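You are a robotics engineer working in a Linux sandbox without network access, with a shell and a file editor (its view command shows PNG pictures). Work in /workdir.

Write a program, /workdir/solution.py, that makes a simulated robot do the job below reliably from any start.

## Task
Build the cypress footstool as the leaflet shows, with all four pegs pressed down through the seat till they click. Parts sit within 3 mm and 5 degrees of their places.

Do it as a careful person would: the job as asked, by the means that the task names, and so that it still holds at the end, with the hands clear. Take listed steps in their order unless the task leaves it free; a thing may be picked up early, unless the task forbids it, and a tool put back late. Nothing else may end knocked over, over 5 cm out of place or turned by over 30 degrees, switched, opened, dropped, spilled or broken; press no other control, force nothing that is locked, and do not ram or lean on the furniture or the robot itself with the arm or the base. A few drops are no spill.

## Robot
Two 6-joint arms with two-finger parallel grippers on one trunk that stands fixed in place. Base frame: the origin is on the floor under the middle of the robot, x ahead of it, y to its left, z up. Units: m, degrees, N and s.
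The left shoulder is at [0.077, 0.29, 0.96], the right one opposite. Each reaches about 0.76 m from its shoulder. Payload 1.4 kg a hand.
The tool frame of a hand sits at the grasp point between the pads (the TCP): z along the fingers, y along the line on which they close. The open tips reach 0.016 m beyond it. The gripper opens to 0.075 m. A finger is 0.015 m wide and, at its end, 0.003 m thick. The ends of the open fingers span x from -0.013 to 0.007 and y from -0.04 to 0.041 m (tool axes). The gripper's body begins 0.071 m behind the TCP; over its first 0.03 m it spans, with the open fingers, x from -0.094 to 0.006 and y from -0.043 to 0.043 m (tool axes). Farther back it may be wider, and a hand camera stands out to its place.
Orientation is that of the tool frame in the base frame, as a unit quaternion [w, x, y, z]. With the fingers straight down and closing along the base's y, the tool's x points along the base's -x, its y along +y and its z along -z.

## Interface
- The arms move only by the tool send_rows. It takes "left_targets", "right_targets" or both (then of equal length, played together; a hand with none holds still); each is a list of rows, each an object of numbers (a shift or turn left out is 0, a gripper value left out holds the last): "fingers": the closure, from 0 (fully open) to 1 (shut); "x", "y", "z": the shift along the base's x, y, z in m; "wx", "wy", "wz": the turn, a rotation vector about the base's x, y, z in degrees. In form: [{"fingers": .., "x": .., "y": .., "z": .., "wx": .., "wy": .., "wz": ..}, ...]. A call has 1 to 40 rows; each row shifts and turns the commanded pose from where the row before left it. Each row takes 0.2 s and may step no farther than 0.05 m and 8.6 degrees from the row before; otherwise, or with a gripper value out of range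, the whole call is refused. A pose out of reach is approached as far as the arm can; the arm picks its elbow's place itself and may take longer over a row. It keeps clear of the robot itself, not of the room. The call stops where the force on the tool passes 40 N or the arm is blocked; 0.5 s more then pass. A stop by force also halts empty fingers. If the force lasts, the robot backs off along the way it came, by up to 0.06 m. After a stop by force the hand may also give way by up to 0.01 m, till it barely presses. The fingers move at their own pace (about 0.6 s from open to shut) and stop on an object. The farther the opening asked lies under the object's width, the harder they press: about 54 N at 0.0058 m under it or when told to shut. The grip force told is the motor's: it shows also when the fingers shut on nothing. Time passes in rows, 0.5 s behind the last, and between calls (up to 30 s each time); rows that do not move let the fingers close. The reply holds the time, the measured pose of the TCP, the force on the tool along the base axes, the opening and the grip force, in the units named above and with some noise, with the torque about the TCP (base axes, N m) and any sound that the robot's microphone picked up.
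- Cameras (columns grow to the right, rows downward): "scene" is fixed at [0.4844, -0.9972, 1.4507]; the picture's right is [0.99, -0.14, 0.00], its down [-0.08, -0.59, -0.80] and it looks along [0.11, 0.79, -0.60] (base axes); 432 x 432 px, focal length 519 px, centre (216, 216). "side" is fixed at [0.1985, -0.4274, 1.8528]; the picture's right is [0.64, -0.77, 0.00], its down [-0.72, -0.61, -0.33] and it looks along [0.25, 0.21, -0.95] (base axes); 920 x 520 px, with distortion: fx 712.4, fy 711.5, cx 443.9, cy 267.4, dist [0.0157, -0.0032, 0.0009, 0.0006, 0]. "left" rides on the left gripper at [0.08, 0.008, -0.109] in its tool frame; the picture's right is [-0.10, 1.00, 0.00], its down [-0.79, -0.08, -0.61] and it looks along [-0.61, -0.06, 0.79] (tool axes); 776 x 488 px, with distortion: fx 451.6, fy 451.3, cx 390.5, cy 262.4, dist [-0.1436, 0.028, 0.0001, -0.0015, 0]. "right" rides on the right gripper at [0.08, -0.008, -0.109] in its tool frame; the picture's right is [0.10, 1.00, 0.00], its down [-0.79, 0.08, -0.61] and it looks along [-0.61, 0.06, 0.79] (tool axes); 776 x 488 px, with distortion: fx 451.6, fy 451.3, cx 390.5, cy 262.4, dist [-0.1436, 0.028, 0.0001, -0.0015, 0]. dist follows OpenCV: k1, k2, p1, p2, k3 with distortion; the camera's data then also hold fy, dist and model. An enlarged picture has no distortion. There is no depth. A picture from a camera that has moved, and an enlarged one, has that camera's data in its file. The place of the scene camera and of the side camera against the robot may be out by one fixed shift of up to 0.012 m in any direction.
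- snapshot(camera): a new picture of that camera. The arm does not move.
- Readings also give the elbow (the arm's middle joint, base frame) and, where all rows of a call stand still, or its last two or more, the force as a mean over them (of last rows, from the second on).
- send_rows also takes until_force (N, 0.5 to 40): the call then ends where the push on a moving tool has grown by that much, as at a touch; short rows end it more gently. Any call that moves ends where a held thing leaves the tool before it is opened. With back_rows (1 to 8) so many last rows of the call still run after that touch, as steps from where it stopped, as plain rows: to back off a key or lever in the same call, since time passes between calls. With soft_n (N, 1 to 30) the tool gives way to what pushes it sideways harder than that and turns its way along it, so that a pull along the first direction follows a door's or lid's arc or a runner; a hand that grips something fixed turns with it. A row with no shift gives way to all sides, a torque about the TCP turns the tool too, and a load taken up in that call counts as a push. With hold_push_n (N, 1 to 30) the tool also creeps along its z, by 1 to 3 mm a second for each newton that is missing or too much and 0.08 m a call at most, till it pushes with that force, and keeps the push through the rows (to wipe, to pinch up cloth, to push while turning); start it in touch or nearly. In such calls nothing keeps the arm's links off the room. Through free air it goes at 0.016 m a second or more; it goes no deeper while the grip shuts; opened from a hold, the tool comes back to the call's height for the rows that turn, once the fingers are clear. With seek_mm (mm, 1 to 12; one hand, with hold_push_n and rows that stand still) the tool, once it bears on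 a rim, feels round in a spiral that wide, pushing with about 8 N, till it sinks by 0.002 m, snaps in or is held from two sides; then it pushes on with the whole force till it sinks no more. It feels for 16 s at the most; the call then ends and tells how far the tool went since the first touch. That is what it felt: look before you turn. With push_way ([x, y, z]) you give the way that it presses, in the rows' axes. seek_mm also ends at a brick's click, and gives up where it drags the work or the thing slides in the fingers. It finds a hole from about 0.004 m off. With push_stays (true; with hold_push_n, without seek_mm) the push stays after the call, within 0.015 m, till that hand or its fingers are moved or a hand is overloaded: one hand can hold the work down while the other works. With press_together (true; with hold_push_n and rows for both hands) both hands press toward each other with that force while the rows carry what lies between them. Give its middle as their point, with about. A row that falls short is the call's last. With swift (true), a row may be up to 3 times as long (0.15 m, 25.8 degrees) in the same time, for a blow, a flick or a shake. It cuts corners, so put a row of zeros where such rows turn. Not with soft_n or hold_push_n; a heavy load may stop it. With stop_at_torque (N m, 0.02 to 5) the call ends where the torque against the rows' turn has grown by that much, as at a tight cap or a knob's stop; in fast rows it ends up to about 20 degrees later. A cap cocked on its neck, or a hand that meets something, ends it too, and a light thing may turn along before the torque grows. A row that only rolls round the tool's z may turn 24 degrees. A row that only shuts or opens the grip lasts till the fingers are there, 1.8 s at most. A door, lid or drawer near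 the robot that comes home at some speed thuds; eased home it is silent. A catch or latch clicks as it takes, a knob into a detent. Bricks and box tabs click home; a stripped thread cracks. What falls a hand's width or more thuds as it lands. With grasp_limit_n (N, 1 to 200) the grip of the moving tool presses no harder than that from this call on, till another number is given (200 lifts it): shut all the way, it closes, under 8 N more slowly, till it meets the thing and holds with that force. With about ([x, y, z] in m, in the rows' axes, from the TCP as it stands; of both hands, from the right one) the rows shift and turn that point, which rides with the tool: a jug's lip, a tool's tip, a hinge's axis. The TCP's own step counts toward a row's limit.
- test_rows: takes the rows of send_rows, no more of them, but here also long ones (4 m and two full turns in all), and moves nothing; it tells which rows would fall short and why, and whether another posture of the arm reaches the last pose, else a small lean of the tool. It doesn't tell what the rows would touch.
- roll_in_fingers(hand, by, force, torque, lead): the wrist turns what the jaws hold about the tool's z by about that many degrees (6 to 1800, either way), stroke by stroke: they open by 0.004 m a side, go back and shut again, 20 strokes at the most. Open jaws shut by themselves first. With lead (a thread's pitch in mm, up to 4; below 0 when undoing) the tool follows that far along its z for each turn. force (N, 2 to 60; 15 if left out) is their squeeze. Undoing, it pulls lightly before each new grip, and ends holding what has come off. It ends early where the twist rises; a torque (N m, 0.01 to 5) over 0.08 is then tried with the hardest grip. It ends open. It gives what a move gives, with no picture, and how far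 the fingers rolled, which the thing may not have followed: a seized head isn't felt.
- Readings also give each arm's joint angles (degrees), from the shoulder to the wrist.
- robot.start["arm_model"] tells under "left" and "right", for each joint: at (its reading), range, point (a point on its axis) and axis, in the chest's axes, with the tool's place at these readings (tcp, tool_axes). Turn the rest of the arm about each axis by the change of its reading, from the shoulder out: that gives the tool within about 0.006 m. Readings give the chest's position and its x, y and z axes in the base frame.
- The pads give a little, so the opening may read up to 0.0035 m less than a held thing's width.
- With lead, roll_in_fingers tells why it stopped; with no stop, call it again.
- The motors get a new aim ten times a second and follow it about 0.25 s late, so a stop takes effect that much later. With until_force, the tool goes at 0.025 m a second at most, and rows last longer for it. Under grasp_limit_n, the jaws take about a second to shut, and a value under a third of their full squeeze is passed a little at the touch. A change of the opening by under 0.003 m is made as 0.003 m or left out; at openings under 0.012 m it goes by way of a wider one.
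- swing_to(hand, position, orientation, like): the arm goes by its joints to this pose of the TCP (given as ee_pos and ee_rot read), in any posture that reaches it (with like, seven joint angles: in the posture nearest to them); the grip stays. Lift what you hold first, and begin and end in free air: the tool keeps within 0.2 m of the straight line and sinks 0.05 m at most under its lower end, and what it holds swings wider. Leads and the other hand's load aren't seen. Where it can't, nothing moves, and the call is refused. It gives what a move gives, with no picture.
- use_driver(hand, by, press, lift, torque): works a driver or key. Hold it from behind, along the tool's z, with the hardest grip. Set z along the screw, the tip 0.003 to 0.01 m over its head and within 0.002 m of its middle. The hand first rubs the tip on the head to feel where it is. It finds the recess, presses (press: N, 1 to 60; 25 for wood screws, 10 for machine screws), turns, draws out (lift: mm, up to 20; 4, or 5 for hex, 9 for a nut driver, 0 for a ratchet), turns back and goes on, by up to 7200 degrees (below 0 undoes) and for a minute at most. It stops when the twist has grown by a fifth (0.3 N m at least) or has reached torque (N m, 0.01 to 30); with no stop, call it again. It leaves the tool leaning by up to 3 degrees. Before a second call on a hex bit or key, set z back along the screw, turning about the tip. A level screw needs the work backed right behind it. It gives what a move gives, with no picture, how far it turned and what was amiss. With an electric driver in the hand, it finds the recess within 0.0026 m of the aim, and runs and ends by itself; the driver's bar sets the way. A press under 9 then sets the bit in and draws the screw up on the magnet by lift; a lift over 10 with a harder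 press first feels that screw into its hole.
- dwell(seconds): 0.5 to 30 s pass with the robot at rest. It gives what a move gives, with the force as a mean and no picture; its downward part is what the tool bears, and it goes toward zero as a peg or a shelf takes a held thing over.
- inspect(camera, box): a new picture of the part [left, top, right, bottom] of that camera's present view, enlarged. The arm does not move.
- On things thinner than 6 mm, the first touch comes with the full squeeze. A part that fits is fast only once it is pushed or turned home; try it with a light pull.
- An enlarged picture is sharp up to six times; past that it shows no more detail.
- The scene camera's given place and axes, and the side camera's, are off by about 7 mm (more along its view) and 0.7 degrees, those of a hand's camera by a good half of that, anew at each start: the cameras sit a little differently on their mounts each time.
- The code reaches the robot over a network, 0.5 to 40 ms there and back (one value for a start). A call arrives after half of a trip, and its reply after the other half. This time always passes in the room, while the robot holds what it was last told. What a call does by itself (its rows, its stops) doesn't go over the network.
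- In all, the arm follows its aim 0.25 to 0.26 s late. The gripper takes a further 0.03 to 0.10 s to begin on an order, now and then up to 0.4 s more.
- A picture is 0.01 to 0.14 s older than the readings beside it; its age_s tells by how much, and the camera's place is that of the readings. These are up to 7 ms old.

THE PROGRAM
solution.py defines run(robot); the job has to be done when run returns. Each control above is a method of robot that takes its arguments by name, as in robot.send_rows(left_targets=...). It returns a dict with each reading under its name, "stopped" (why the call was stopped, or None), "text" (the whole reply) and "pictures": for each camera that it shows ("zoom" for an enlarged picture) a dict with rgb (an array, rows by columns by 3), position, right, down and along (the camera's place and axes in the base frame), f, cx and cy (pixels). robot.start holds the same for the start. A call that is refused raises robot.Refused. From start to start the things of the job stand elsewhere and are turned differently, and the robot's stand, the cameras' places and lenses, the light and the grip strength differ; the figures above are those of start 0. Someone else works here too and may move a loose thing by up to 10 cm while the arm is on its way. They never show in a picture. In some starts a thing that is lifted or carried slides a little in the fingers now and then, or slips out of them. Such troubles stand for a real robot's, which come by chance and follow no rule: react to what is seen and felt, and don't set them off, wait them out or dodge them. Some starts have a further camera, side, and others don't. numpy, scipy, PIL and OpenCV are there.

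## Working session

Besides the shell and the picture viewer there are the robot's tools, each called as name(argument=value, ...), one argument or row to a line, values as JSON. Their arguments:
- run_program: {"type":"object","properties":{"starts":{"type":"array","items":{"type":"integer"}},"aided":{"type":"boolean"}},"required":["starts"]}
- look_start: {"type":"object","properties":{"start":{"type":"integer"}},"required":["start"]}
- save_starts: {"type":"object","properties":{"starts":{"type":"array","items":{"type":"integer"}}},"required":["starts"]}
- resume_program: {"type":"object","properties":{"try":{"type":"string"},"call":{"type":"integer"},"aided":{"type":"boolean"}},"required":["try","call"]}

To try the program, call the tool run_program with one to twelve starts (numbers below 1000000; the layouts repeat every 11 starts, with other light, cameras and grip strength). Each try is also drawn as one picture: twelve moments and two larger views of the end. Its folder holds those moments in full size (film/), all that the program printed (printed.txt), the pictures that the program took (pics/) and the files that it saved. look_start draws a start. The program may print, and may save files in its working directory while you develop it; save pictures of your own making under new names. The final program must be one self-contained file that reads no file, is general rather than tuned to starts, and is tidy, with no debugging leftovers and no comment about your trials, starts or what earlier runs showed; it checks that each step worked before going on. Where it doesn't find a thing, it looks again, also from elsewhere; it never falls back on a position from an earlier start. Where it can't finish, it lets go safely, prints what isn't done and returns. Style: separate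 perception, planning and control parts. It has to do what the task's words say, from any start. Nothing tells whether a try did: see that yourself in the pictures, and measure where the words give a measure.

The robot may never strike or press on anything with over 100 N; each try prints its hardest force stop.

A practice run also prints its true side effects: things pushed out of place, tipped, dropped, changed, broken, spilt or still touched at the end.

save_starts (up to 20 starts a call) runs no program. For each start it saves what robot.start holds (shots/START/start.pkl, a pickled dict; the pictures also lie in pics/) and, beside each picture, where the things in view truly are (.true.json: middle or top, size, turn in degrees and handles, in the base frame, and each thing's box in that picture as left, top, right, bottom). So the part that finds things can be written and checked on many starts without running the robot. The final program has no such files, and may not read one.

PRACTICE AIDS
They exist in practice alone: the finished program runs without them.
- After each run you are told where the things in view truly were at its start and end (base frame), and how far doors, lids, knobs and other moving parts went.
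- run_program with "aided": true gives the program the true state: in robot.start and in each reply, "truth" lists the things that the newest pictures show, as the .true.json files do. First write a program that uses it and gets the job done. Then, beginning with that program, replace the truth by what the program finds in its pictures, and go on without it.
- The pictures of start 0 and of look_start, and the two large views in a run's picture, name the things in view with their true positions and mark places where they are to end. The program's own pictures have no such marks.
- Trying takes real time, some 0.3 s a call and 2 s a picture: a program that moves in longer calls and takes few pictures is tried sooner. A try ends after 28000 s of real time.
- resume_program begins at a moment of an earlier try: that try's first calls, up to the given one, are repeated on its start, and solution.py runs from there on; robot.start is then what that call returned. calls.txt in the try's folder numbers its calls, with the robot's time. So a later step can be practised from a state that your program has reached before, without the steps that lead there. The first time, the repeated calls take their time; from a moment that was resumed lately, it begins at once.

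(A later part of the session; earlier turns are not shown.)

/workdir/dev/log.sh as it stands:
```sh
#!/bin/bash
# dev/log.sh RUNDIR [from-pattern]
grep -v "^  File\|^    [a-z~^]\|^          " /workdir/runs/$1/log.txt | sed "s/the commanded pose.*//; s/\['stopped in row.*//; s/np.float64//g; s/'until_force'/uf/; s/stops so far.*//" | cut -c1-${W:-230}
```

```bash
cd /workdir; cat src/g2_moves.py
```

```text
# ======================================================================================
# Planning, second part: where to build, and which hand takes what where.
# A layout maps bodies to poses; a site is the pose of the finished stool.
# ======================================================================================

STOOL_ROOM = Shape([(STOOL.low, STOOL.high)])
PEG_STARTED = 0.011  # how deep a peg is put into its hole before it is let go
PEG_POSES = np.array([upright(0, 0, PEG_LONG / 2 - PEG_STARTED, yaw) @ pose(turn(X, flip)) for yaw in range(0, 360, 15) for flip in (0, 180)])
LEG_FIT, PART_FIT = (0.0014, 0.8), (0.0025, 2.0)  # m and degrees by which the second leg and other boards may be off
LIFT = 0.022
RISE = {LEG: LIFT, RAIL: 0.064, SEAT: 0.03, PEG: 0.028}  # how far above its place in the stool a part is first brought
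LEAST_CLEARANCE, EASY_CLEARANCE = 0.001, 0.012
SKEWS = np.array([pose(turn(X, degrees)) for degrees in (0, 22, -22)])  # the pads square a lying peg that is taken askew
ASKEW = 0.5  # the cost of that
HAND_OVER = 1.2  # the cost of putting a thing down and taking it again


@dataclass
class Step:
    """A part that still has to go into the stool, with the places (in the stool's frame) that would do."""

    body: Body
    places: list

    def goals(self, site):
        """Pairs of a place's number and a pose of the part there."""
        ways = PEG_POSES if self.body.shape is PEG else [np.eye(4), HALF_TURN]
        return [(k, site @ place @ way) for k, place in enumerate(self.places) for way in ways]


@dataclass
class Move:
    """One arm takes a body to a goal: into the stool if place is given, else to a spot on the table."""

    arm: Arm
    body: Body
    grip: Grip
    goal: np.ndarray
    cost: float
    place: np.ndarray = None

    def tools(self):
        return [self.grip.hover(self.body.pose), self.grip.hover(self.goal), self.goal @ self.grip.tool]


@dataclass
class Drag:
    """One arm hooks its shut fingers into a slot of the seat and draws it over the table."""

    arm: Arm
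    body: Body
    hook: np.ndarray  # the tool in the seat's frame
    pull: np.ndarray  # in the seat's frame
    goal: np.ndarray
    cost: float

    def tools(self):
        return [self.body.pose @ self.hook, self.goal @ self.hook]


@dataclass
class Press:
    """One arm pushes a peg home with its shut fingers."""

    arm: Arm
    body: Body
    rotation: np.ndarray
    tip: np.ndarray  # the point of the tool that bears on the peg


class NoPlan(Exception):
    pass


def standing(layout, *without):
    return [(body.shape, where) for body, where in layout.items() if body not in without]


def stretches(poses):
    """How far out each arm, the left and the right, has to reach to some poses."""
    return np.array([np.hypot(poses[..., 0, 3] - SWING_AXIS[0], poses[..., 1, 3] - side * SWING_AXIS[1]) for side in SIDES.values()])


def crowding(clearance):
    return np.inf if clearance < LEAST_CLEARANCE else 0.5 * max(0.0, 1 - clearance / EASY_CLEARANCE)


@cache
def grip_tables(shape):
    grips = GRIPS[shape]
    return (np.array([grip.tool for grip in grips]), np.array([grip.hover(np.eye(4)) for grip in grips]),
            np.array([grip.cost for grip in grips]))


def grip_reach(arm, shape, poses, rise):
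    """For each pose of a part and each grip, the cost of reaching it there, over it and lifted."""
    tools, hovers, _ = grip_tables(shape)
    poses = np.asarray(poses)
    costs = np.full((len(poses), len(tools)), np.inf)
    at, grip = np.nonzero(poses[:, 2, :3] @ tools[:, :3, 2].T < -0.6)
    worst = np.zeros(len(at))
    for frames, lift in ((tools, rise), (hovers, 0.0), (tools, 0.0)):
        reached = poses[at] @ frames[grip]
        reached[:, 2, 3] += lift
        worst = np.maximum(worst, reach_costs(arm, reached))
        at, grip, worst = (column[np.isfinite(worst)] for column in (at, grip, worst))
    costs[at, grip] = worst
    return costs


def grip_crowding(arm, grip, where, obstacles):
    return crowding(arm_clearance(arm, [where @ grip.tool, grip.hover(where)], grip.opening, obstacles))


def cheapest(costs, extra, tries=60):
    """The index and sum for which costs plus a slowly computed extra is least; (None, infinity) if there is none."""
    best, least = None, np.inf
    for flat in np.argsort(costs, axis=None)[:tries]:
        index = np.unravel_index(flat, costs.shape)
        if costs[index] >= least:
            break
        total = costs[index] + extra(*index)
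        if total < least:
            best, least = index, total
    return best, least


def footprints(shape, poses):
    """Points over the outline of a part, on the table, for each of its poses."""
    poses, shares = np.asarray(poses), np.linspace(0, 1, 12)[:, None]
    loops = shape.corners[[[0, 1, 3, 2, 0], [0, 1, 5, 4, 0], [0, 2, 6, 4, 0]]]
    outlines = np.array([np.vstack([a + shares * (b - a) for a, b in zip(loop, loop[1:])]) for loop in loops])
    points = spread_over(poses, outlines[np.abs(poses[:, 2, :3]).argmax(1)])
    points[..., 2] = TABLE + 0.004
    return points


def floor_gaps(shape, poses, obstacles):
    """How far a part at each pose stands from the nearest of the obstacles."""
    poses = np.asarray(poses)
    gaps = clearances(footprints(shape, poses), obstacles).min(1)
    for other, where in obstacles:
        if other is PEG:
            local = np.einsum("nij,ni->nj", poses[:, :3, :3], where[:3, 3] - poses[:, :3, 3])
            gaps[((local > shape.low - 0.01) & (local < shape.high + 0.01)).all(1)] = 0
    return gaps


class Planner:
    def __init__(self, arms, table):
        self.arms, self.table = arms, table
        self.spots = {}

    def _edge_costs(self, x, height):
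        """What it costs to hold a peg this high and this near to the table's edge, where it would be lost if it slipped."""
        return 2.5 * self.table.brink(x, height)

    def _site_costs(self, sites):
        """The cost of holes that lie near the table's edge, or too far out for a hand to press from straight above."""
        holes = sites[:, None] @ HOLE_PLACES
        return (12 * (stretches(holes).min(0) - 0.48).clip(0) + self._edge_costs(holes[..., 0, 3], STOOL.high[2])).sum(1)

    def choose_site(self, layout, parts):
        """The site that needs the fewest and easiest moves, and the legs in the order in which to place them."""
        legs, rail, seat, pegs = parts
        grid = itertools.product(np.arange(0.3, 0.58, 0.02), np.arange(-0.4, 0.41, 0.025), range(0, 180, 15))
        sites = [upright(x, y, TABLE, yaw) for x, y, yaw in grid]
        sites += [layout[leg] @ place for leg in legs if layout[leg][2, 2] > 0.99 for place in LEG_PLACES]
        sites = np.array(sites)
        fixtures = [(body.shape, where) for body, where in layout.items() if body.shape not in GRIPS]
        sites = sites[self.table.holds(footprints(STOOL, sites), 0.005) & (floor_gaps(STOOL, sites, fixtures) > 0.015)]
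        ranked = self._rank(layout, parts, sites)
        outcomes = []
        for site, order in ranked[:30]:
            steps = [Step(leg, [place]) for leg, place in order] + [Step(rail, [RAIL_PLACE]), Step(seat, [SEAT_PLACE])]
            steps = [step for step in steps if not is_at(layout[step.body], site @ step.places[0], *LEG_FIT)]
            try:
                moves = list(self.plan(layout, site, steps + [Step(peg, HOLE_PLACES) for peg in pegs]))
            except NoPlan:
                continue
            outcomes.append((sum(move.cost for move in moves) + self._site_costs(site[None])[0], site, order))
            if len(outcomes) == 5:
                break
        if not outcomes:
            raise NoPlan("there is no place to build that the arms can serve")
        return min(outcomes, key=lambda outcome: outcome[0])[1:]

    def _rank(self, layout, parts, sites):
        """Sites that differ from each other, with the legs' places, by a rough cost that looks at reach alone."""
        legs, rail, seat, pegs = parts
        holes = np.stack([[grip_reach(arm, PEG, (sites[:, None] @ hole @ PEG_POSES[::2]).reshape(-1, 4, 4), RISE[PEG])
                           .reshape(len(sites), -1).min(1) for arm in self.arms] for hole in HOLE_PLACES])
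        served = np.isfinite(holes.min(1)).all(0)
        sites, holes = sites[served], holes[..., served]
        if len(sites) == 0:
            return []
        takes = [[self._taking(arm, layout, peg, slanted=True).min() for arm in self.arms] for peg in pegs]
        takes = np.minimum(takes, HAND_OVER + 0.2)
        costs = self._site_costs(sites)
        costs += np.min([sum((holes[k] + take[:, None]).min(0) for k, take in zip(order, takes))
                        for order in itertools.permutations(range(4), len(pegs))], 0)

        def rough(body, place):
            takes = np.array([self._taking(arm, layout, body) for arm in self.arms])
            puts = np.array([np.minimum(*[grip_reach(arm, body.shape, sites @ place @ way, RISE[body.shape])
                                          for way in (np.eye(4), HALF_TURN)]) for arm in self.arms])
            puts = puts + grip_tables(body.shape)[2]
            cost = np.minimum((puts + takes[:, None]).min((0, 2)), puts.min((0, 2)) + min(takes.min(), 1.0) + HAND_OVER) + 1
            return np.where([is_at(layout[body], site @ place, *LEG_FIT) for site in sites] if body in legs else False, 0, cost)

        by_leg = np.array([[rough(leg, place) for place in LEG_PLACES] for leg in legs])
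        pairings = np.array([by_leg[0, 0] + by_leg[1, 1], by_leg[0, 1] + by_leg[1, 0]])
        costs += pairings.min(0) + rough(rail, RAIL_PLACE) + rough(seat, SEAT_PLACE)
        for body in [rail, seat, *pegs]:
            costs += HAND_OVER * (floor_gaps(STOOL, sites, [(body.shape, layout[body])]) < 0.015)
        ranked = []
        for k in np.argsort(costs):
            if not np.isfinite(costs[k]) or len(ranked) == 30:
                break
            if all(norm(sites[k, :2, 3] - site[:2, 3]) > 0.035 or abs(wrap(yaw_of(sites[k]) - yaw_of(site), 180)) > 20 for site, _ in ranked):
                order = list(zip(legs, LEG_PLACES[::-1] if pairings[:, k].argmin() else LEG_PLACES))
                ranked.append((sites[k], sorted(order, key=lambda pair: norm((layout[pair[0]] - sites[k] @ pair[1])[:2, 3]))))
        return ranked

    def plan(self, layout, site, steps):
        """Yields the moves that finish the stool: first those that make room, from the top down, then the steps in their order."""
        layout, steps = dict(layout), list(steps)
        for k, step in sorted(enumerate(steps), key=lambda entry: -max(layout[entry[1].body][2, 3], TABLE + 0.07)):
            if self._in_the_way(layout, site, step.body, steps[:k]):
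                yield from self._done(layout, self._set_aside(layout, site, step, steps[:k]))
        while steps:
            choices = [(step, self._direct(layout, site, step)) for step in (steps if steps[0].body.shape is PEG else steps[:1])]
            for step, move in sorted(choices, key=lambda pair: pair[1].cost if pair[1] else np.inf):
                moves, trial = [], dict(layout)
                for _ in range(3):
                    cost = move.cost if move else np.inf
                    if cost < 1.4 + HAND_OVER or not (detour := self._detour(trial, site, step, [], cost)):
                        break
                    moves += self._done(trial, detour)
                    move = self._direct(trial, site, step)
                if move:
                    break
            else:
                raise NoPlan(f"no hand can bring the {NAMES[step.body.shape]} to its place")
            yield from self._done(layout, moves + [move])
            steps = [Step(other.body, [place for place in other.places if place is not move.place]) for other in steps if other is not step]

    def handiest_turn(self, layout, peg):
        """A peg on end is the same from all sides: its pose, turned so that a hand takes it most easily."""
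        options = [layout[peg] @ pose(turn(Z, yaw)) for yaw in range(0, 360, 20)]
        return min(options, key=lambda where: min(self._taking(arm, {**layout, peg: where}, peg).min() for arm in self.arms))

    def uncover(self, layout, stool, step):
        """A slide of the stool over the table, to where a peg that lies under it or against it can be put in."""
        where, others = layout[stool], standing(layout, stool, step.body)
        takes = np.array([self._taking(arm, layout, stool) for arm in self.arms]) + grip_tables(STOOL)[2]
        for length, way in itertools.product((0.03, 0.06, 0.09, 0.13), (90, 270, 60, 120, 240, 300, 0, 180)):
            swept = np.array([where @ shift(*turn(Z, way)[:, 0] * length * share) for share in np.linspace(0.1, 1, 10)])
            costs = takes + [grip_reach(arm, STOOL, swept[4::5], LIFT).max(0) for arm in self.arms]
            brushed = clearances(step.body.corners, [(STOOL, passed) for passed in swept[2:]]).min() < 0.001
            if np.isinf(costs).all() or brushed or floor_gaps(STOOL, swept, others).min() < 0.005 \
                    or not self.table.holds(footprints(STOOL, swept[-1:]), 0.02)[0]:
                continue
            goal, moved = swept[-1], {**layout, stool: swept[-1]}
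            try:
                *_, last = self.plan(moved, goal, [step])
                self.plan_press(moved, step.body, goal @ last.place)
            except NoPlan:
                continue
            best, cost = cheapest(costs, lambda arm, grip: grip_crowding(self.arms[arm], GRIPS[STOOL][grip], goal, others))
            if best:
                return Move(self.arms[best[0]], stool, GRIPS[STOOL][best[1]], goal, cost)
        raise NoPlan("a peg lies where no hand can take it")

    def plan_press(self, layout, peg, hole):
        """The way to press a peg home that is the most upright and loads the wrist the least."""
        options = []
        for arm, facing, lean in itertools.product(self.arms, range(0, 360, 15), (0, 6, 12, 18, 24, 30, -8)):
            rotation, tip = pointing(facing, lean), np.array([0.0045 * np.clip(lean / 10, -1, 1), 0, FINGER_REACH])
            tools = np.array([pose(rotation, carry(hole, Z * height) - rotation @ tip) for height in (0.0, PEG_LONG)])
            cost = reach_costs(arm, tools).max() + abs(lean) / 40
            if np.isfinite(cost):
                joints = arm.solve(tools[0])
                cost += norm(joint_give(arm.hand, joints, tip, -4 * Z)[3:]) + np.abs(joints - arm.joints).sum() / 900
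            options.append((cost, tools, Press(arm, peg, rotation, tip)))
        obstacles = standing(layout, peg)
        best, _ = cheapest(np.array([option[0] for option in options]),
                           lambda k: crowding(arm_clearance(options[k][2].arm, raised(options[k][1], 0.016), 0.0, obstacles)))
        if best is None:
            raise NoPlan("no hand can press a peg home")
        return options[best[0]][2]

    @staticmethod
    def _done(layout, moves):
        for move in moves:
            yield move
            layout[move.body] = move.goal

    @staticmethod
    def _built(site, steps):
        """The parts that these steps will have added to the stool."""
        return [(step.body.shape, site @ step.places[0]) for step in steps if step.body.shape is not PEG]

    def _in_the_way(self, layout, site, body, earlier):
        """Whether a body lies where earlier steps put their parts, or could not be taken once they have."""
        built = self._built(site, earlier)
        if not built:
            return False
        shadows = [(shape, pose(where[:3, :3], (*where[:2, 3], TABLE))) for shape, where in built]
        if floor_gaps(body.shape, [layout[body]], shadows)[0] < 0.008:
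            return True
        later = {other: where for other, where in layout.items() if other.shape not in GRIPS or other is body}
        return all(np.isinf(self._taking(arm, later, body, built)).all() for arm in self.arms) and \
            any(np.isfinite(self._taking(arm, later, body)).any() for arm in self.arms)

    def _taking(self, arm, layout, body, more=(), slanted=False):
        """For each grip, the cost of taking a body from where it is."""
        return self._taking_askew(arm, layout, body, more, slanted).min(0)

    @staticmethod
    def _taking_askew(arm, layout, body, more=(), slanted=False):
        """The same for each skew of the hand that will do for this body."""
        grips, where = GRIPS[body.shape], layout[body]
        skews = SKEWS if body.shape is PEG and not on_end(where) else SKEWS[:1]
        costs = grip_reach(arm, body.shape, where @ skews, LIFT)
        costs[1:] += [ASKEW if grip.opening - grip.width > 0.019 else np.inf for grip in grips]
        obstacles = standing(layout, body) + list(more)
        if body.shape is PEG and where[2, 3] > TABLE + PEG_THICK:
            where = raised(where, 0.008)
        for way, k in np.argwhere(np.isfinite(costs)):
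            useful = (abs(grips[k].tool[2, 2]) > 0.6 or not slanted) and (way == 0 or costs[way, k] < costs[0, k])
            costs[way, k] += grip_crowding(arm, grips[k], where @ skews[way], obstacles) if useful else np.inf
        return costs

    def _move(self, arm, layout, body, grip_number, *outcome):
        skew = SKEWS[self._taking_askew(arm, layout, body)[:, grip_number].argmin()]
        grip = GRIPS[body.shape][grip_number]
        return Move(arm, body, replace(grip, tool=skew @ grip.tool), *outcome)

    @staticmethod
    def _putting(arm, site, step, obstacles):
        """For each grip, the cost of putting a part into the stool."""
        shape, goals = step.body.shape, [goal for _, goal in step.goals(site)]
        return [cheapest(costs, lambda goal: grip_crowding(arm, grip, goals[goal], obstacles), 12)[1]
                for grip, costs in zip(GRIPS[shape], grip_reach(arm, shape, goals, RISE[shape]).T)]

    def _direct(self, layout, site, step):
        """The best move that takes a part straight into the stool, if there is one. Holes that are hard for the other hand go first."""
        body, grips = step.body, GRIPS[step.body.shape]
        numbers, goals = zip(*step.goals(site))
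        obstacles = standing(layout, body)
        puts = np.array([grip_reach(arm, body.shape, goals, RISE[body.shape]) for arm in self.arms])
        takes = np.array([self._taking(arm, layout, body) if np.isfinite(put).any() else put[0] for arm, put in zip(self.arms, puts)])
        costs = puts + takes[:, None] + grip_tables(body.shape)[2] + 1
        urgency = 6 * (body.shape is PEG) * (stretches(np.array(goals))[::-1] - 0.45).clip(0)
        best, cost = cheapest(costs - urgency[..., None],
                              lambda arm, goal, grip: grip_crowding(self.arms[arm], grips[grip], goals[goal], obstacles))
        if best is None:
            return None
        arm, goal, grip = best
        return self._move(self.arms[arm], layout, body, grip, goals[goal], cost + urgency[arm, goal], step.places[numbers[goal]])

    def _set_aside(self, layout, site, step, earlier):
        moves = self._detour(layout, site, step, self._built(site, earlier), np.inf)
        if not moves:
            raise NoPlan(f"the {NAMES[step.body.shape]} cannot be moved out of the way")
        return moves

    def _spots(self, shape, fallen):
        """Poses on the table at which a part may be put down, and what each grip costs each arm there."""
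        if (shape, fallen) not in self.spots:
            rests = [turn(Y, 90)] if shape is PEG else [np.eye(3)]
            if fallen:
                rests += [rotation for rest in FALLEN[shape] for rotation in (rest[:3, :3], rest[:3, :3].T)]
            rests = [shift(*-(rest @ shape.middle) * [1, 1, 0]) @ levelled(shape, pose(rest)) for rest in rests]
            grid = itertools.product(np.arange(0.28, 0.62, 0.025), np.arange(-0.45, 0.46, 0.03 + 0.015 * fallen), range(0, 360, 20))
            spots = (np.array([upright(x, y, 0, yaw) for x, y, yaw in grid])[:, None] @ np.array(rests)).reshape(-1, 4, 4)
            spots = spots[self.table.holds(footprints(shape, spots), 0.03 if shape is PEG else 0.01)]
            self.spots[shape, fallen] = spots, np.array([grip_reach(arm, shape, spots, LIFT) for arm in self.arms])
        return self.spots[shape, fallen]

    def _detour(self, layout, site, step, built, limit):
        """Moves that leave a part where a hand can take it straight into the stool, once these parts are built."""
        body, grips = step.body, GRIPS[step.body.shape]
        grip_costs = grip_tables(body.shape)[2]
        takes = np.array([self._taking(arm, layout, body) for arm in self.arms]) + grip_costs / 2
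        if body.shape is SEAT and np.isinf(takes).all():
            return self._draw_near(layout, site, step, built)
        others = standing(layout, body)
        puts = np.array([self._putting(arm, site, step, built or others) for arm in self.arms]) + grip_costs
        fallen = bool(body.shape is not PEG and layout[body][2, 2] < 0.9)
        spots, reach = self._spots(body.shape, fallen)
        usable = np.flatnonzero(np.isfinite(reach + takes[:, None]).any((0, 2)) & np.isfinite(reach + puts[:, None]).any((0, 2)) | fallen)
        gaps = floor_gaps(body.shape, spots[usable], others + built + [(STOOL_ROOM, site)])
        spots, reach, gaps = spots[usable[gaps > 0.015]], reach[:, usable[gaps > 0.015]], gaps[gaps > 0.015]
        if len(spots) == 0:
            return []
        for _ in range(2 * fallen):
            onward = (reach + puts[:, None]).min((0, 2)) + HAND_OVER
            puts = np.minimum(puts, (reach + onward[:, None]).min(1) + grip_costs / 2)
        downs, ups = reach + takes[:, None], 2 * reach + puts[:, None]
        for options, obstacles in ((ups, others + built), (downs, others)):
            spot, grip = np.nonzero(np.isfinite(options).any(0))
            blocked = clearances(spread_over(spots[spot] @ grip_tables(body.shape)[0][grip], HAND_CORNERS), obstacles).min(1) < 0.012
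            options[:, spot[blocked], grip[blocked]] = np.inf
        costs = downs.min((0, 2)) + ups.min((0, 2)) + 12 * np.maximum(0.045 - gaps, 0)
        costs += 0.5 * np.linalg.norm(spots[:, :2, 3] - layout[body][:2, 3], axis=1)
        costs += (body.shape is PEG) * self._edge_costs(spots[:, 0, 3] - PEG_LONG / 2, 0.06)
        chosen = {}

        def crowding_at(spot):
            extra = 0
            for options, obstacles, weight in ((ups, others + built, 2), (downs, others, 1)):
                chosen[spot], cost = cheapest(options[:, spot], lambda arm, k: weight * grip_crowding(self.arms[arm], grips[k], spots[spot], obstacles), 6)
                extra += cost - options[:, spot].min()
                if np.isinf(extra):
                    break
            return extra

        best, cost = cheapest(costs, crowding_at, 40)
        if best is None or cost + HAND_OVER + 1 >= limit:
            return []
        arm, grip = chosen[best[0]]
        return [self._move(self.arms[arm], layout, body, grip, spots[best[0]], HAND_OVER + downs[arm, best[0], grip])]

    def _draw_near(self, layout, site, step, built):
        """Moves that drag the seat to where it can be gripped, after taking away the pegs that lie in its way."""
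        seat, where = step.body, layout[step.body]
        options = []
        for arm, (hook, way) in itertools.product(self.arms, seat_hooks()):
            for length in (0.06, 0.09, 0.12, 0.15):
                goal = where @ shift(*way * length)
                tools = np.array([where @ hook, shift(z=0.03) @ where @ hook, goal @ hook, shift(z=0.03) @ goal @ hook])
                options.append((reach_costs(arm, tools).max() + 3 * length - hook[2, 2], arm, hook, way * length, goal))
        for cost, arm, hook, pull, goal in sorted((option for option in options if np.isfinite(option[0])), key=lambda option: option[0]):
            if (grip_reach(arm, SEAT, [goal], LIFT)[0] + grip_tables(SEAT)[2]).min() > 0.75:
                continue
            swept = [(SEAT, between(where, goal, share)) for share in (0.35, 0.7, 1.0)]
            blocking = [body for body in layout if body is not seat and floor_gaps(body.shape, [layout[body]], swept)[0] < 0.006]
            if any(body.shape is not PEG for body in blocking) or floor_gaps(SEAT, [goal], built)[0] < 0.02:
                continue
            if arm_clearance(arm, [where @ hook, goal @ hook], 0.0, standing(layout, seat)) < EASY_CLEARANCE:
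                continue
            moves, cleared = [], dict(layout)
            for peg in blocking:
                moves += self._detour(cleared, site, Step(peg, HOLE_PLACES), [(STOOL_ROOM, site), *swept], np.inf)
                cleared.update({move.body: move.goal for move in moves})
            if len(moves) == len(blocking):
                return moves + [Drag(arm, seat, hook, pull, goal, cost)]
        return []


@cache
def seat_hooks():
    """Poses of shut fingers in a slot of the seat, each with a way in which they can draw it."""
    hooks = []
    skin, room = hand_skin(0.0)
    slants = [(lean, 0) for lean in (0, 15, 30, 40)] + [(0, side * roll) for roll in (15, 30, 40) for side in (-1, 1)]
    for side, facing, (lean, roll) in itertools.product((-1, 1), range(0, 360, 30), slants):
        rotation = pointing(facing, lean, roll)
        tips = skin @ rotation.T
        tips = tips[tips[:, 2] < tips[:, 2].min() + 0.015]
        middle = (tips.min(0) + tips.max(0)) / 2
        for x, way in ((0.0, side * Y), (-0.02, -X), (0.02, X)):
            hook = pose(rotation, (x - middle[0], side * (SLOT_INNER + SLOT_OUTER) / 2 - middle[1], SEAT_THICK - 0.012 - tips[:, 2].min()))
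            if rotation[:, 2] @ way < 0.1 and (clearances(carry(hook, skin), [(SEAT, np.eye(4))]) >= room).all():
                hooks.append((hook, way))
    return hooks
```

```bash
cd /workdir; for s in 56 57 58 59 61 62 63 64 65 66 67; do echo -n "$s: "; grep -E "^= site|^shove" runs/021_start$s/log.txt | grep -E "built 4|shove" | sed -E 's/= site .*built 4//; s/leg\[.*t[0-9.]+ //; s/shove.*/SHOVE/' | tr '\n' '|' | cut -c1-260; echo; done
```

```text
56:    | {0: 25.1}  |  {0} | {1: 24.1} {0} |  {0, 1} | {3: 24.0} {0, 1} |  {0, 1, 3} | {2: 24.0} {0, 1, 3} |  {0, 1, 2, 3} |

57:    | {1: 24.3}  |  {1} | {2: 24.7} {1} |  {1, 2} |  {1, 2} | {3: 25.7} {1, 2} |  {1, 2, 3} |SHOVE|  {1, 2, 3} |SHOVE|  {1, 2, 3} |SHOVE|  {1, 2, 3} |SHOVE|  {1, 2, 3} | {0: 25.1} {1, 2, 3} |  {0, 1, 2, 3} |

58:    | {0: 25.3}  |  {0} | {1: 23.8} {0} |  {0, 1} | {2: 25.7} {0, 1} |  {0, 1, 2} |  {0, 1, 2} | {3: 27.2} {0, 1, 2} |  {0, 1, 2, 3} |

59:    | {1: 23.8}  |  {1} | {2: 24.2} {1} |  {1, 2} | {3: 23.3} {1, 2} |  {1, 2, 3} | {0: 24.2} {1, 2, 3} |  {0, 1, 2, 3} |

61:    | {2: 23.3}  |  {2} | {3: 23.1} {2} |  {2, 3} | {1: 22.1} {2, 3} | {1: 19.8} {2, 3} | {1: 21.2} {2, 3} | {1: 19.5} {2, 3} | {1: 20.5} {2, 3} | {1: 19.6} {2, 3} |  {1, 2, 3} |  {1, 2, 3} | {0: 24.0} {1, 2, 3} |  {0, 1, 2, 3} |

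62:    | {0: 24.7}  |  {0} | {1: 23.7} {0} |  {0, 1} | {3: 22.9} {0, 1} |  {0, 1, 3} |  {0, 1, 3} | {2: 25.0} {0, 1, 3} |  {0, 1, 2, 3} |

63:    |   | {2: 24.3}  |  {2} | {0: 26.0} {2} |  {0, 2} |  {0, 2} | {3: 23.2} {0, 2} |  {0, 2, 3} | {1: 23.3} {0, 2, 3} |  {0, 1, 2, 3} |

64:    | {0: 24.0}  |  {0} | {1: 24.1} {0} |  {0, 1} | {2: 23.0} {0, 1} |  {0, 1, 2} | {3: 23.0} {0, 1, 2} |  {0, 1, 2, 3} |

65:    |   | {0: 24.1}  |  {0} | {3: 22.8} {0} |  {0, 3} | {1: 23.7} {0, 3} |  {0, 1, 3} |  {0, 1, 3} | {2: 24.1} {0, 1, 3} |  {0, 1, 2, 3} |

66:    | {0: 23.8}  |  {0} |  {0} | {1: 25.2} {0} |  {0, 1} | {2: 18.5} {0, 1} | {2: 19.1} {0, 1} | {2: 19.0} {0, 1} | {2: 19.0} {0, 1} | {2: 18.1} {0, 1} | {2: 17.8} {0, 1} | {2: 18.2} {0, 1} | {2: 18.5} {0, 1} | {2: 18.5} {0, 1} | {2: 18.5} {0, 1} | {2: 18.6} {0

67:    | {0: 24.7}  |  {0} | {1: 23.1} {0} |  {0, 1} | {2: 23.3} {0, 1} |  {0, 1, 2} | {3: 24.8} {0, 1, 2} |  {0, 1, 2, 3} |
```

```bash
cd /workdir; grep -c "did not click" runs/01[69]_start*/log.txt | grep -v ":0"; W=170 dev/log.sh 021_start57 | sed -n '268,300p'; W=170 dev/log.sh 021_start57 | grep -nE "^(shove|= site|take|let_go|put_down|!!)" | tail -28 | cut -c1-150
```

```text
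runs/016_start42/log.txt:4
runs/019_start46/log.txt:1
   257 367s l n10 cmd[16.0 -7.4 19.0] 5.4d got[1.2 0.4 3.7] F[0 -0 7] w0.0 g41    
   258 368s l n3 cmd[0.2 -2.4 31.5] 0.9d got[0.6 -4.2 28.5] F[-2 2 -1] w0.0 g42    
== step at call 258 368s 18:31:33
= site [498.8 -49.1 740.0] y90.4 t0.0 built 4  {1, 2} 
park left    
   259 372s l n13 cmd[-308.7 271.9 59.5] 26.2d got[-308.7 271.7 59.0] F[0 -1 1] w75.1 g0    
 look 261 il 0.7s B 0.94/183 P 1.00/35 P 1.00/38 S 0.93/255 tool l[0.5 -1.7 -0.1] 0.5 s[3 2 3]
take right peg [390.5 -166.8 746.0] y-3.3 t90.0  
   262 375s r n9 cmd[138.1 113.0 -194.9] 34.0d got[135.7 113.3 -193.3] F[-1 -1 0] w31.6 g0    
 look 263 r 0.3s P 1.00/39 d[-0.2 0.4 -0.0] 0.3 p 0.69/29 tool r[0.1 2.0 0.0] 0.2 s[4 4 4]
   264 378s r n9 cmd[-21.0 -17.6 -79.2] 30.1d got[-19.1 -17.8 -79.3] F[0 -0 2] w31.6 g0    
 look 265 r 0.3s  tool r[-1.1 1.1 0.1] 0.1 s[4 3 4]
   266 380s r n1 cmd[-0.8 0.4 -1.1] 0.7d got[-0.7 0.5 -1.5] F[0 1 0] w31.6 g0    
   267 382s r n3 cmd[27.5 19.3 -28.7] 0.5d got[25.9 17.8 -30.8] F[-0 1 1] w31.6 g0 {uf: 20.0}   
   268 383s r n1 cmd[0.8 1.2 1.3] 0.2d got[1.7 1.4 0.6] F[-1 -0 -2] w31.6 g0    
 look 269 r 0.3s  tool r[0.1 -1.2 -0.1] 0.3 s[4 3 3]
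   270 384s r n1 cmd[-0.5 1.7 -1.3] 0.4d got[-0.2 2.4 0.1] F[-1 -1 1] w31.6 g0    
   271 384s r n1 cmd[-0.2 -0.4 -0.8] 0.2d got[0.6 -0.7 -1.0] F[0 0 1] w31.6 g0    
   272 385s r n1 cmd[-0.6 -0.0 -0.2] 0.2d got[-1.0 0.2 0.1] F[0 0 0] w31.6 g0    
   273 387s r n8 cmd[-0.0 -0.0 -8.0] 0.0d got[0.0 -0.5 -2.3] F[-2 0 2] w31.6 g0 {uf: 8} STOP in row 5 (right hand): touch  
   274 389s r n1 cmd[0.0 0.0 0.0] 0.0d got[0.0 0.2 0.1] F[-0 0 1] w11.3 g4 {'grasp_limit_n': 6}   
   275 390s r n1 cmd[0.0 0.0 0.0] 0.0d got[0.1 -0.2 0.0] F[-1 -1 0] w10.4 g58 {'grasp_limit_n': 200}   
   276 391s r n2 cmd[0.1 0.0 25.0] 0.0d got[-0.7 -0.2 24.2] F[-0 -1 0] w10.4 g58    
put_down right  
!! TROUBLE at 276 the right arm finds no free way < put_down bring approach travel
== step at call 276 391s 18:32:05
withdraw left 
withdraw right 
survey 
park left   
 look 280 iclr 1.3s B 0.86/284 d[0.1 0.3 0.0] 0.0 P 1.00/38 d[-0.2 -0.4 0.0] 0.8 S 0.92/482 d[-0.2 -0.6 -0.0] 0.1 tool r[-0.5 0.2 0.2] 0.2 s[3 2 3]
put_down right  
   281 397s r n13 cmd[5.2 -4.0 -1.9] 21.8d got[5.0 -1.5 -1.4] F[1 0 -1] w10.4 g58    
251:= site [499.2 -49.4 740.0] y90.4 t0.1 built 4 {2: 24.7} {1} 
271:= site [498.8 -49.1 740.0] y90.4 t0.0 built 4  {1, 2} 
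275:take right peg [390.5 -166.8 746.0] y-3.3 t90.0  
291:put_down right  
292:!! TROUBLE at 276 the right arm finds no free way < put_down bring approach travel
299:put_down right  
306:let_go right  
310:= site [499.3 -48.9 740.0] y90.3 t0.0 built 4  {1, 2} 
313:take left peg [388.6 -10.0 746.0] y-131.4 t90.0  
355:let_go left  
360:= site [499.2 -49.2 740.0] y90.4 t0.1 built 4 {3: 25.7} {1, 2} 
385:= site [499.1 -48.4 740.0] y90.6 t0.0 built 4  {1, 2, 3} 
389:shove  
400:let_go right  
405:= site [486.2 -42.1 740.0] y90.2 t0.1 built 4  {1, 2, 3} 
408:shove  
420:let_go right  
425:= site [499.8 -47.7 740.1] y90.4 t0.2 built 4  {1, 2, 3} 
428:shove  
440:let_go right  
445:= site [483.9 -43.0 740.0] y89.0 t0.1 built 4  {1, 2, 3} 
448:shove  
461:let_go right  
466:= site [486.1 -26.9 740.0] y88.9 t0.0 built 4  {1, 2, 3} 
470:take right peg [391.5 -165.5 746.0] y-112.4 t90.0  
496:let_go right  
501:= site [486.2 -27.3 740.0] y88.9 t0.0 built 4 {0: 25.1} {1, 2, 3} 
523:= site [486.0 -27.4 740.0] y88.9 t0.0 built 4  {0, 1, 2, 3} 
```

```bash
cd /workdir; W=170 dev/log.sh 021_start57 | sed -n '385,405p;408,414p;419,421p;450,462p' | cut -c1-160; cat runs/021_start57/printed.txt | head -20
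```

```text
= site [499.1 -48.4 740.0] y90.6 t0.0 built 4  {1, 2, 3} 
park left    
   372 502s l n13 cmd[-223.1 280.6 59.2] 50.7d got[-224.0 279.4 58.2] F[-0 0 1] w74.8 g0    
 look 374 il 0.7s B 0.99/51 P 1.00/15 S 0.95/415 d[-0.1 -0.7 -0.0] 0.1 tool l[0.8 0.0 -0.2] 0.6 s[2 2 3]
shove  
   375 505s r n11 cmd[267.5 199.0 -68.1] 34.3d got[265.7 199.9 -67.8] F[-2 -1 -1] w54.8 g0    
 look 377 rl 0.5s S 0.90/837 d[-0.1 -1.3 0.0] 0.1 tool r[0.6 -0.6 -1.2] 0.3 s[3 4 5]
   378 507s r n1 cmd[1.9 -3.1 -4.8] 0.7d got[3.2 -2.5 -4.6] F[-3 -0 -1] w54.8 g0    
   379 510s r n4 cmd[-1.6 32.0 -35.7] 0.3d got[-0.8 30.6 -36.7] F[-3 -1 -1] w54.8 g0 {uf: 20.0}   
 look 380 r 0.3s S 0.90/166 tool r[0.7 -1.2 -0.4] 0.2 s[3 3 4]
   381 511s r n1 cmd[-1.7 2.4 -3.9] 0.2d got[-2.2 2.4 -5.2] F[2 1 0] w54.8 g0    
   382 513s r n1 cmd[0.0 0.0 0.0] 0.0d got[1.1 -0.6 1.1] F[0 0 0] w36.0 g7 {'grasp_limit_n': 6}   
   383 514s r n1 cmd[0.0 0.0 0.0] 0.0d got[0.0 0.0 0.0] F[-1 -0 0] w35.7 g58 {'grasp_limit_n': 200}   
   384 516s r n7 cmd[-26.1 15.7 1.6] 0.3d got[-16.6 14.1 2.3] F[3 -2 3] w35.7 g57 {uf: 20.0}   
   385 518s r n5 cmd[-0.0 -0.0 -5.0] 0.0d got[-0.4 0.4 -1.1] F[5 -2 8] w35.7 g58 {uf: 8}   
let_go right  
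   386 519s r n1 cmd[0.0 0.0 0.0] 0.0d got[-4.7 1.2 -3.3] F[1 0 1] w54.8 g0    
   387 520s r n4 cmd[-0.5 -32.7 40.4] 0.2d got[-4.2 -34.1 37.8] F[0 -1 -0] w54.8 g0    
 look 390 rli 1.0s S 0.90/1159 d[-0.6 -8.2 -0.0] 0.2 tool l[-0.4 0.5 -0.1] 0.1 s[1 1 0] r[-0.0 2.1 -1.5] 0.1 s[3 4 4]
== step at call 390 520s 18:36:46
= site [486.2 -42.1 740.0] y90.2 t0.1 built 4  {1, 2, 3} 
shove  
   393 524s r n3 cmd[13.4 -9.1 10.5] 0.8d got[13.9 -8.5 11.7] F[-2 -0 -0] w54.8 g0    
 look 395 rl 0.5s S 0.88/838 d[-0.2 -0.2 -0.0] 0.0 tool
   396 526s r n1 cmd[-0.4 -0.7 -6.8] 0.2d got[-1.9 -0.6 -7.3] F[0 0 -1] w54.8 g0    
   397 528s r n4 cmd[1.6 32.6 -35.0] 0.4d got[1.2 32.6 -31.3] F[0 -1 -0] w54.8 g0 {uf: 20.0}   
   398 529s r n1 cmd[0.2 0.2 -2.4] 0.3d got[0.3 1.0 -4.3] F[-2 -1 0] w54.8 g0    
 look 399 r 0.3s S 0.91/169 d[-0.2 0.3 0.0] 0.0 tool r[1.1 -1.9 -0.3] 0.3 s[3 3 4]
   404 537s r n5 cmd[-0.0 -0.0 -5.0] 0.0d got[0.3 1.7 -1.2] F[-2 2 7] w35.7 g58 {uf: 8}   
let_go right  
   405 538s r n1 cmd[0.0 0.0 0.0] 0.0d got[5.4 -1.2 -1.0] F[0 0 0] w54.8 g0    
 look 433 rl 0.6s S 0.92/838 tool r[1.1 -1.1 0.1] 0.2 s[3 3 4]
   434 564s r n1 cmd[-1.0 2.1 -7.8] 0.7d got[-1.9 2.3 -8.4] F[-2 -1 -1] w54.8 g0    
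   435 566s r n3 cmd[1.5 24.1 -34.7] 0.5d got[0.6 24.0 -33.0] F[0 1 0] w54.8 g0 {uf: 20.0}   
 look 436 r 0.3s S 0.92/190 d[-0.3 -0.1 0.0] 0.1 tool r[0.3 -0.6 -0.5] 0.2 s[2 3 3]
   437 567s r n1 cmd[0.3 0.5 -6.4] 0.3d got[0.5 1.1 -7.5] F[1 -0 0] w54.8 g0    
   438 568s r n1 cmd[-0.1 -0.4 0.6] 0.1d got[0.7 -0.1 1.0] F[2 1 0] w54.8 g0    
   439 569s r n1 cmd[-0.5 -0.3 0.0] 0.1d got[-1.1 -1.0 -1.2] F[1 0 0] w54.8 g0    
   440 572s r n1 cmd[0.0 0.0 0.0] 0.0d got[0.2 0.2 0.8] F[1 -0 2] w36.0 g6 {'grasp_limit_n': 6}   
   441 572s r n1 cmd[0.0 0.0 0.0] 0.0d got[0.1 0.0 0.0] F[0 -1 -0] w35.7 g58 {'grasp_limit_n': 200}   
   442 574s r n6 cmd[0.9 29.6 1.8] 0.3d got[1.8 26.0 1.5] F[-1 -4 -1] w35.7 g58 {uf: 20.0}   
   443 576s r n6 cmd[-0.0 -0.0 -5.0] 0.0d got[0.7 0.3 -0.3] F[-2 -3 -0] w35.7 g58 {uf: 8} STOP in row 6 (right hand): touch  
let_go right  
   444 577s r n1 cmd[0.0 0.0 0.0] 0.0d got[-0.1 1.9 0.1] F[2 -0 -0] w54.8 g0    
Looking again: the right arm finds no free way.
The stool is built, and all four pegs have clicked home.
calls 506 clock 654.0
```

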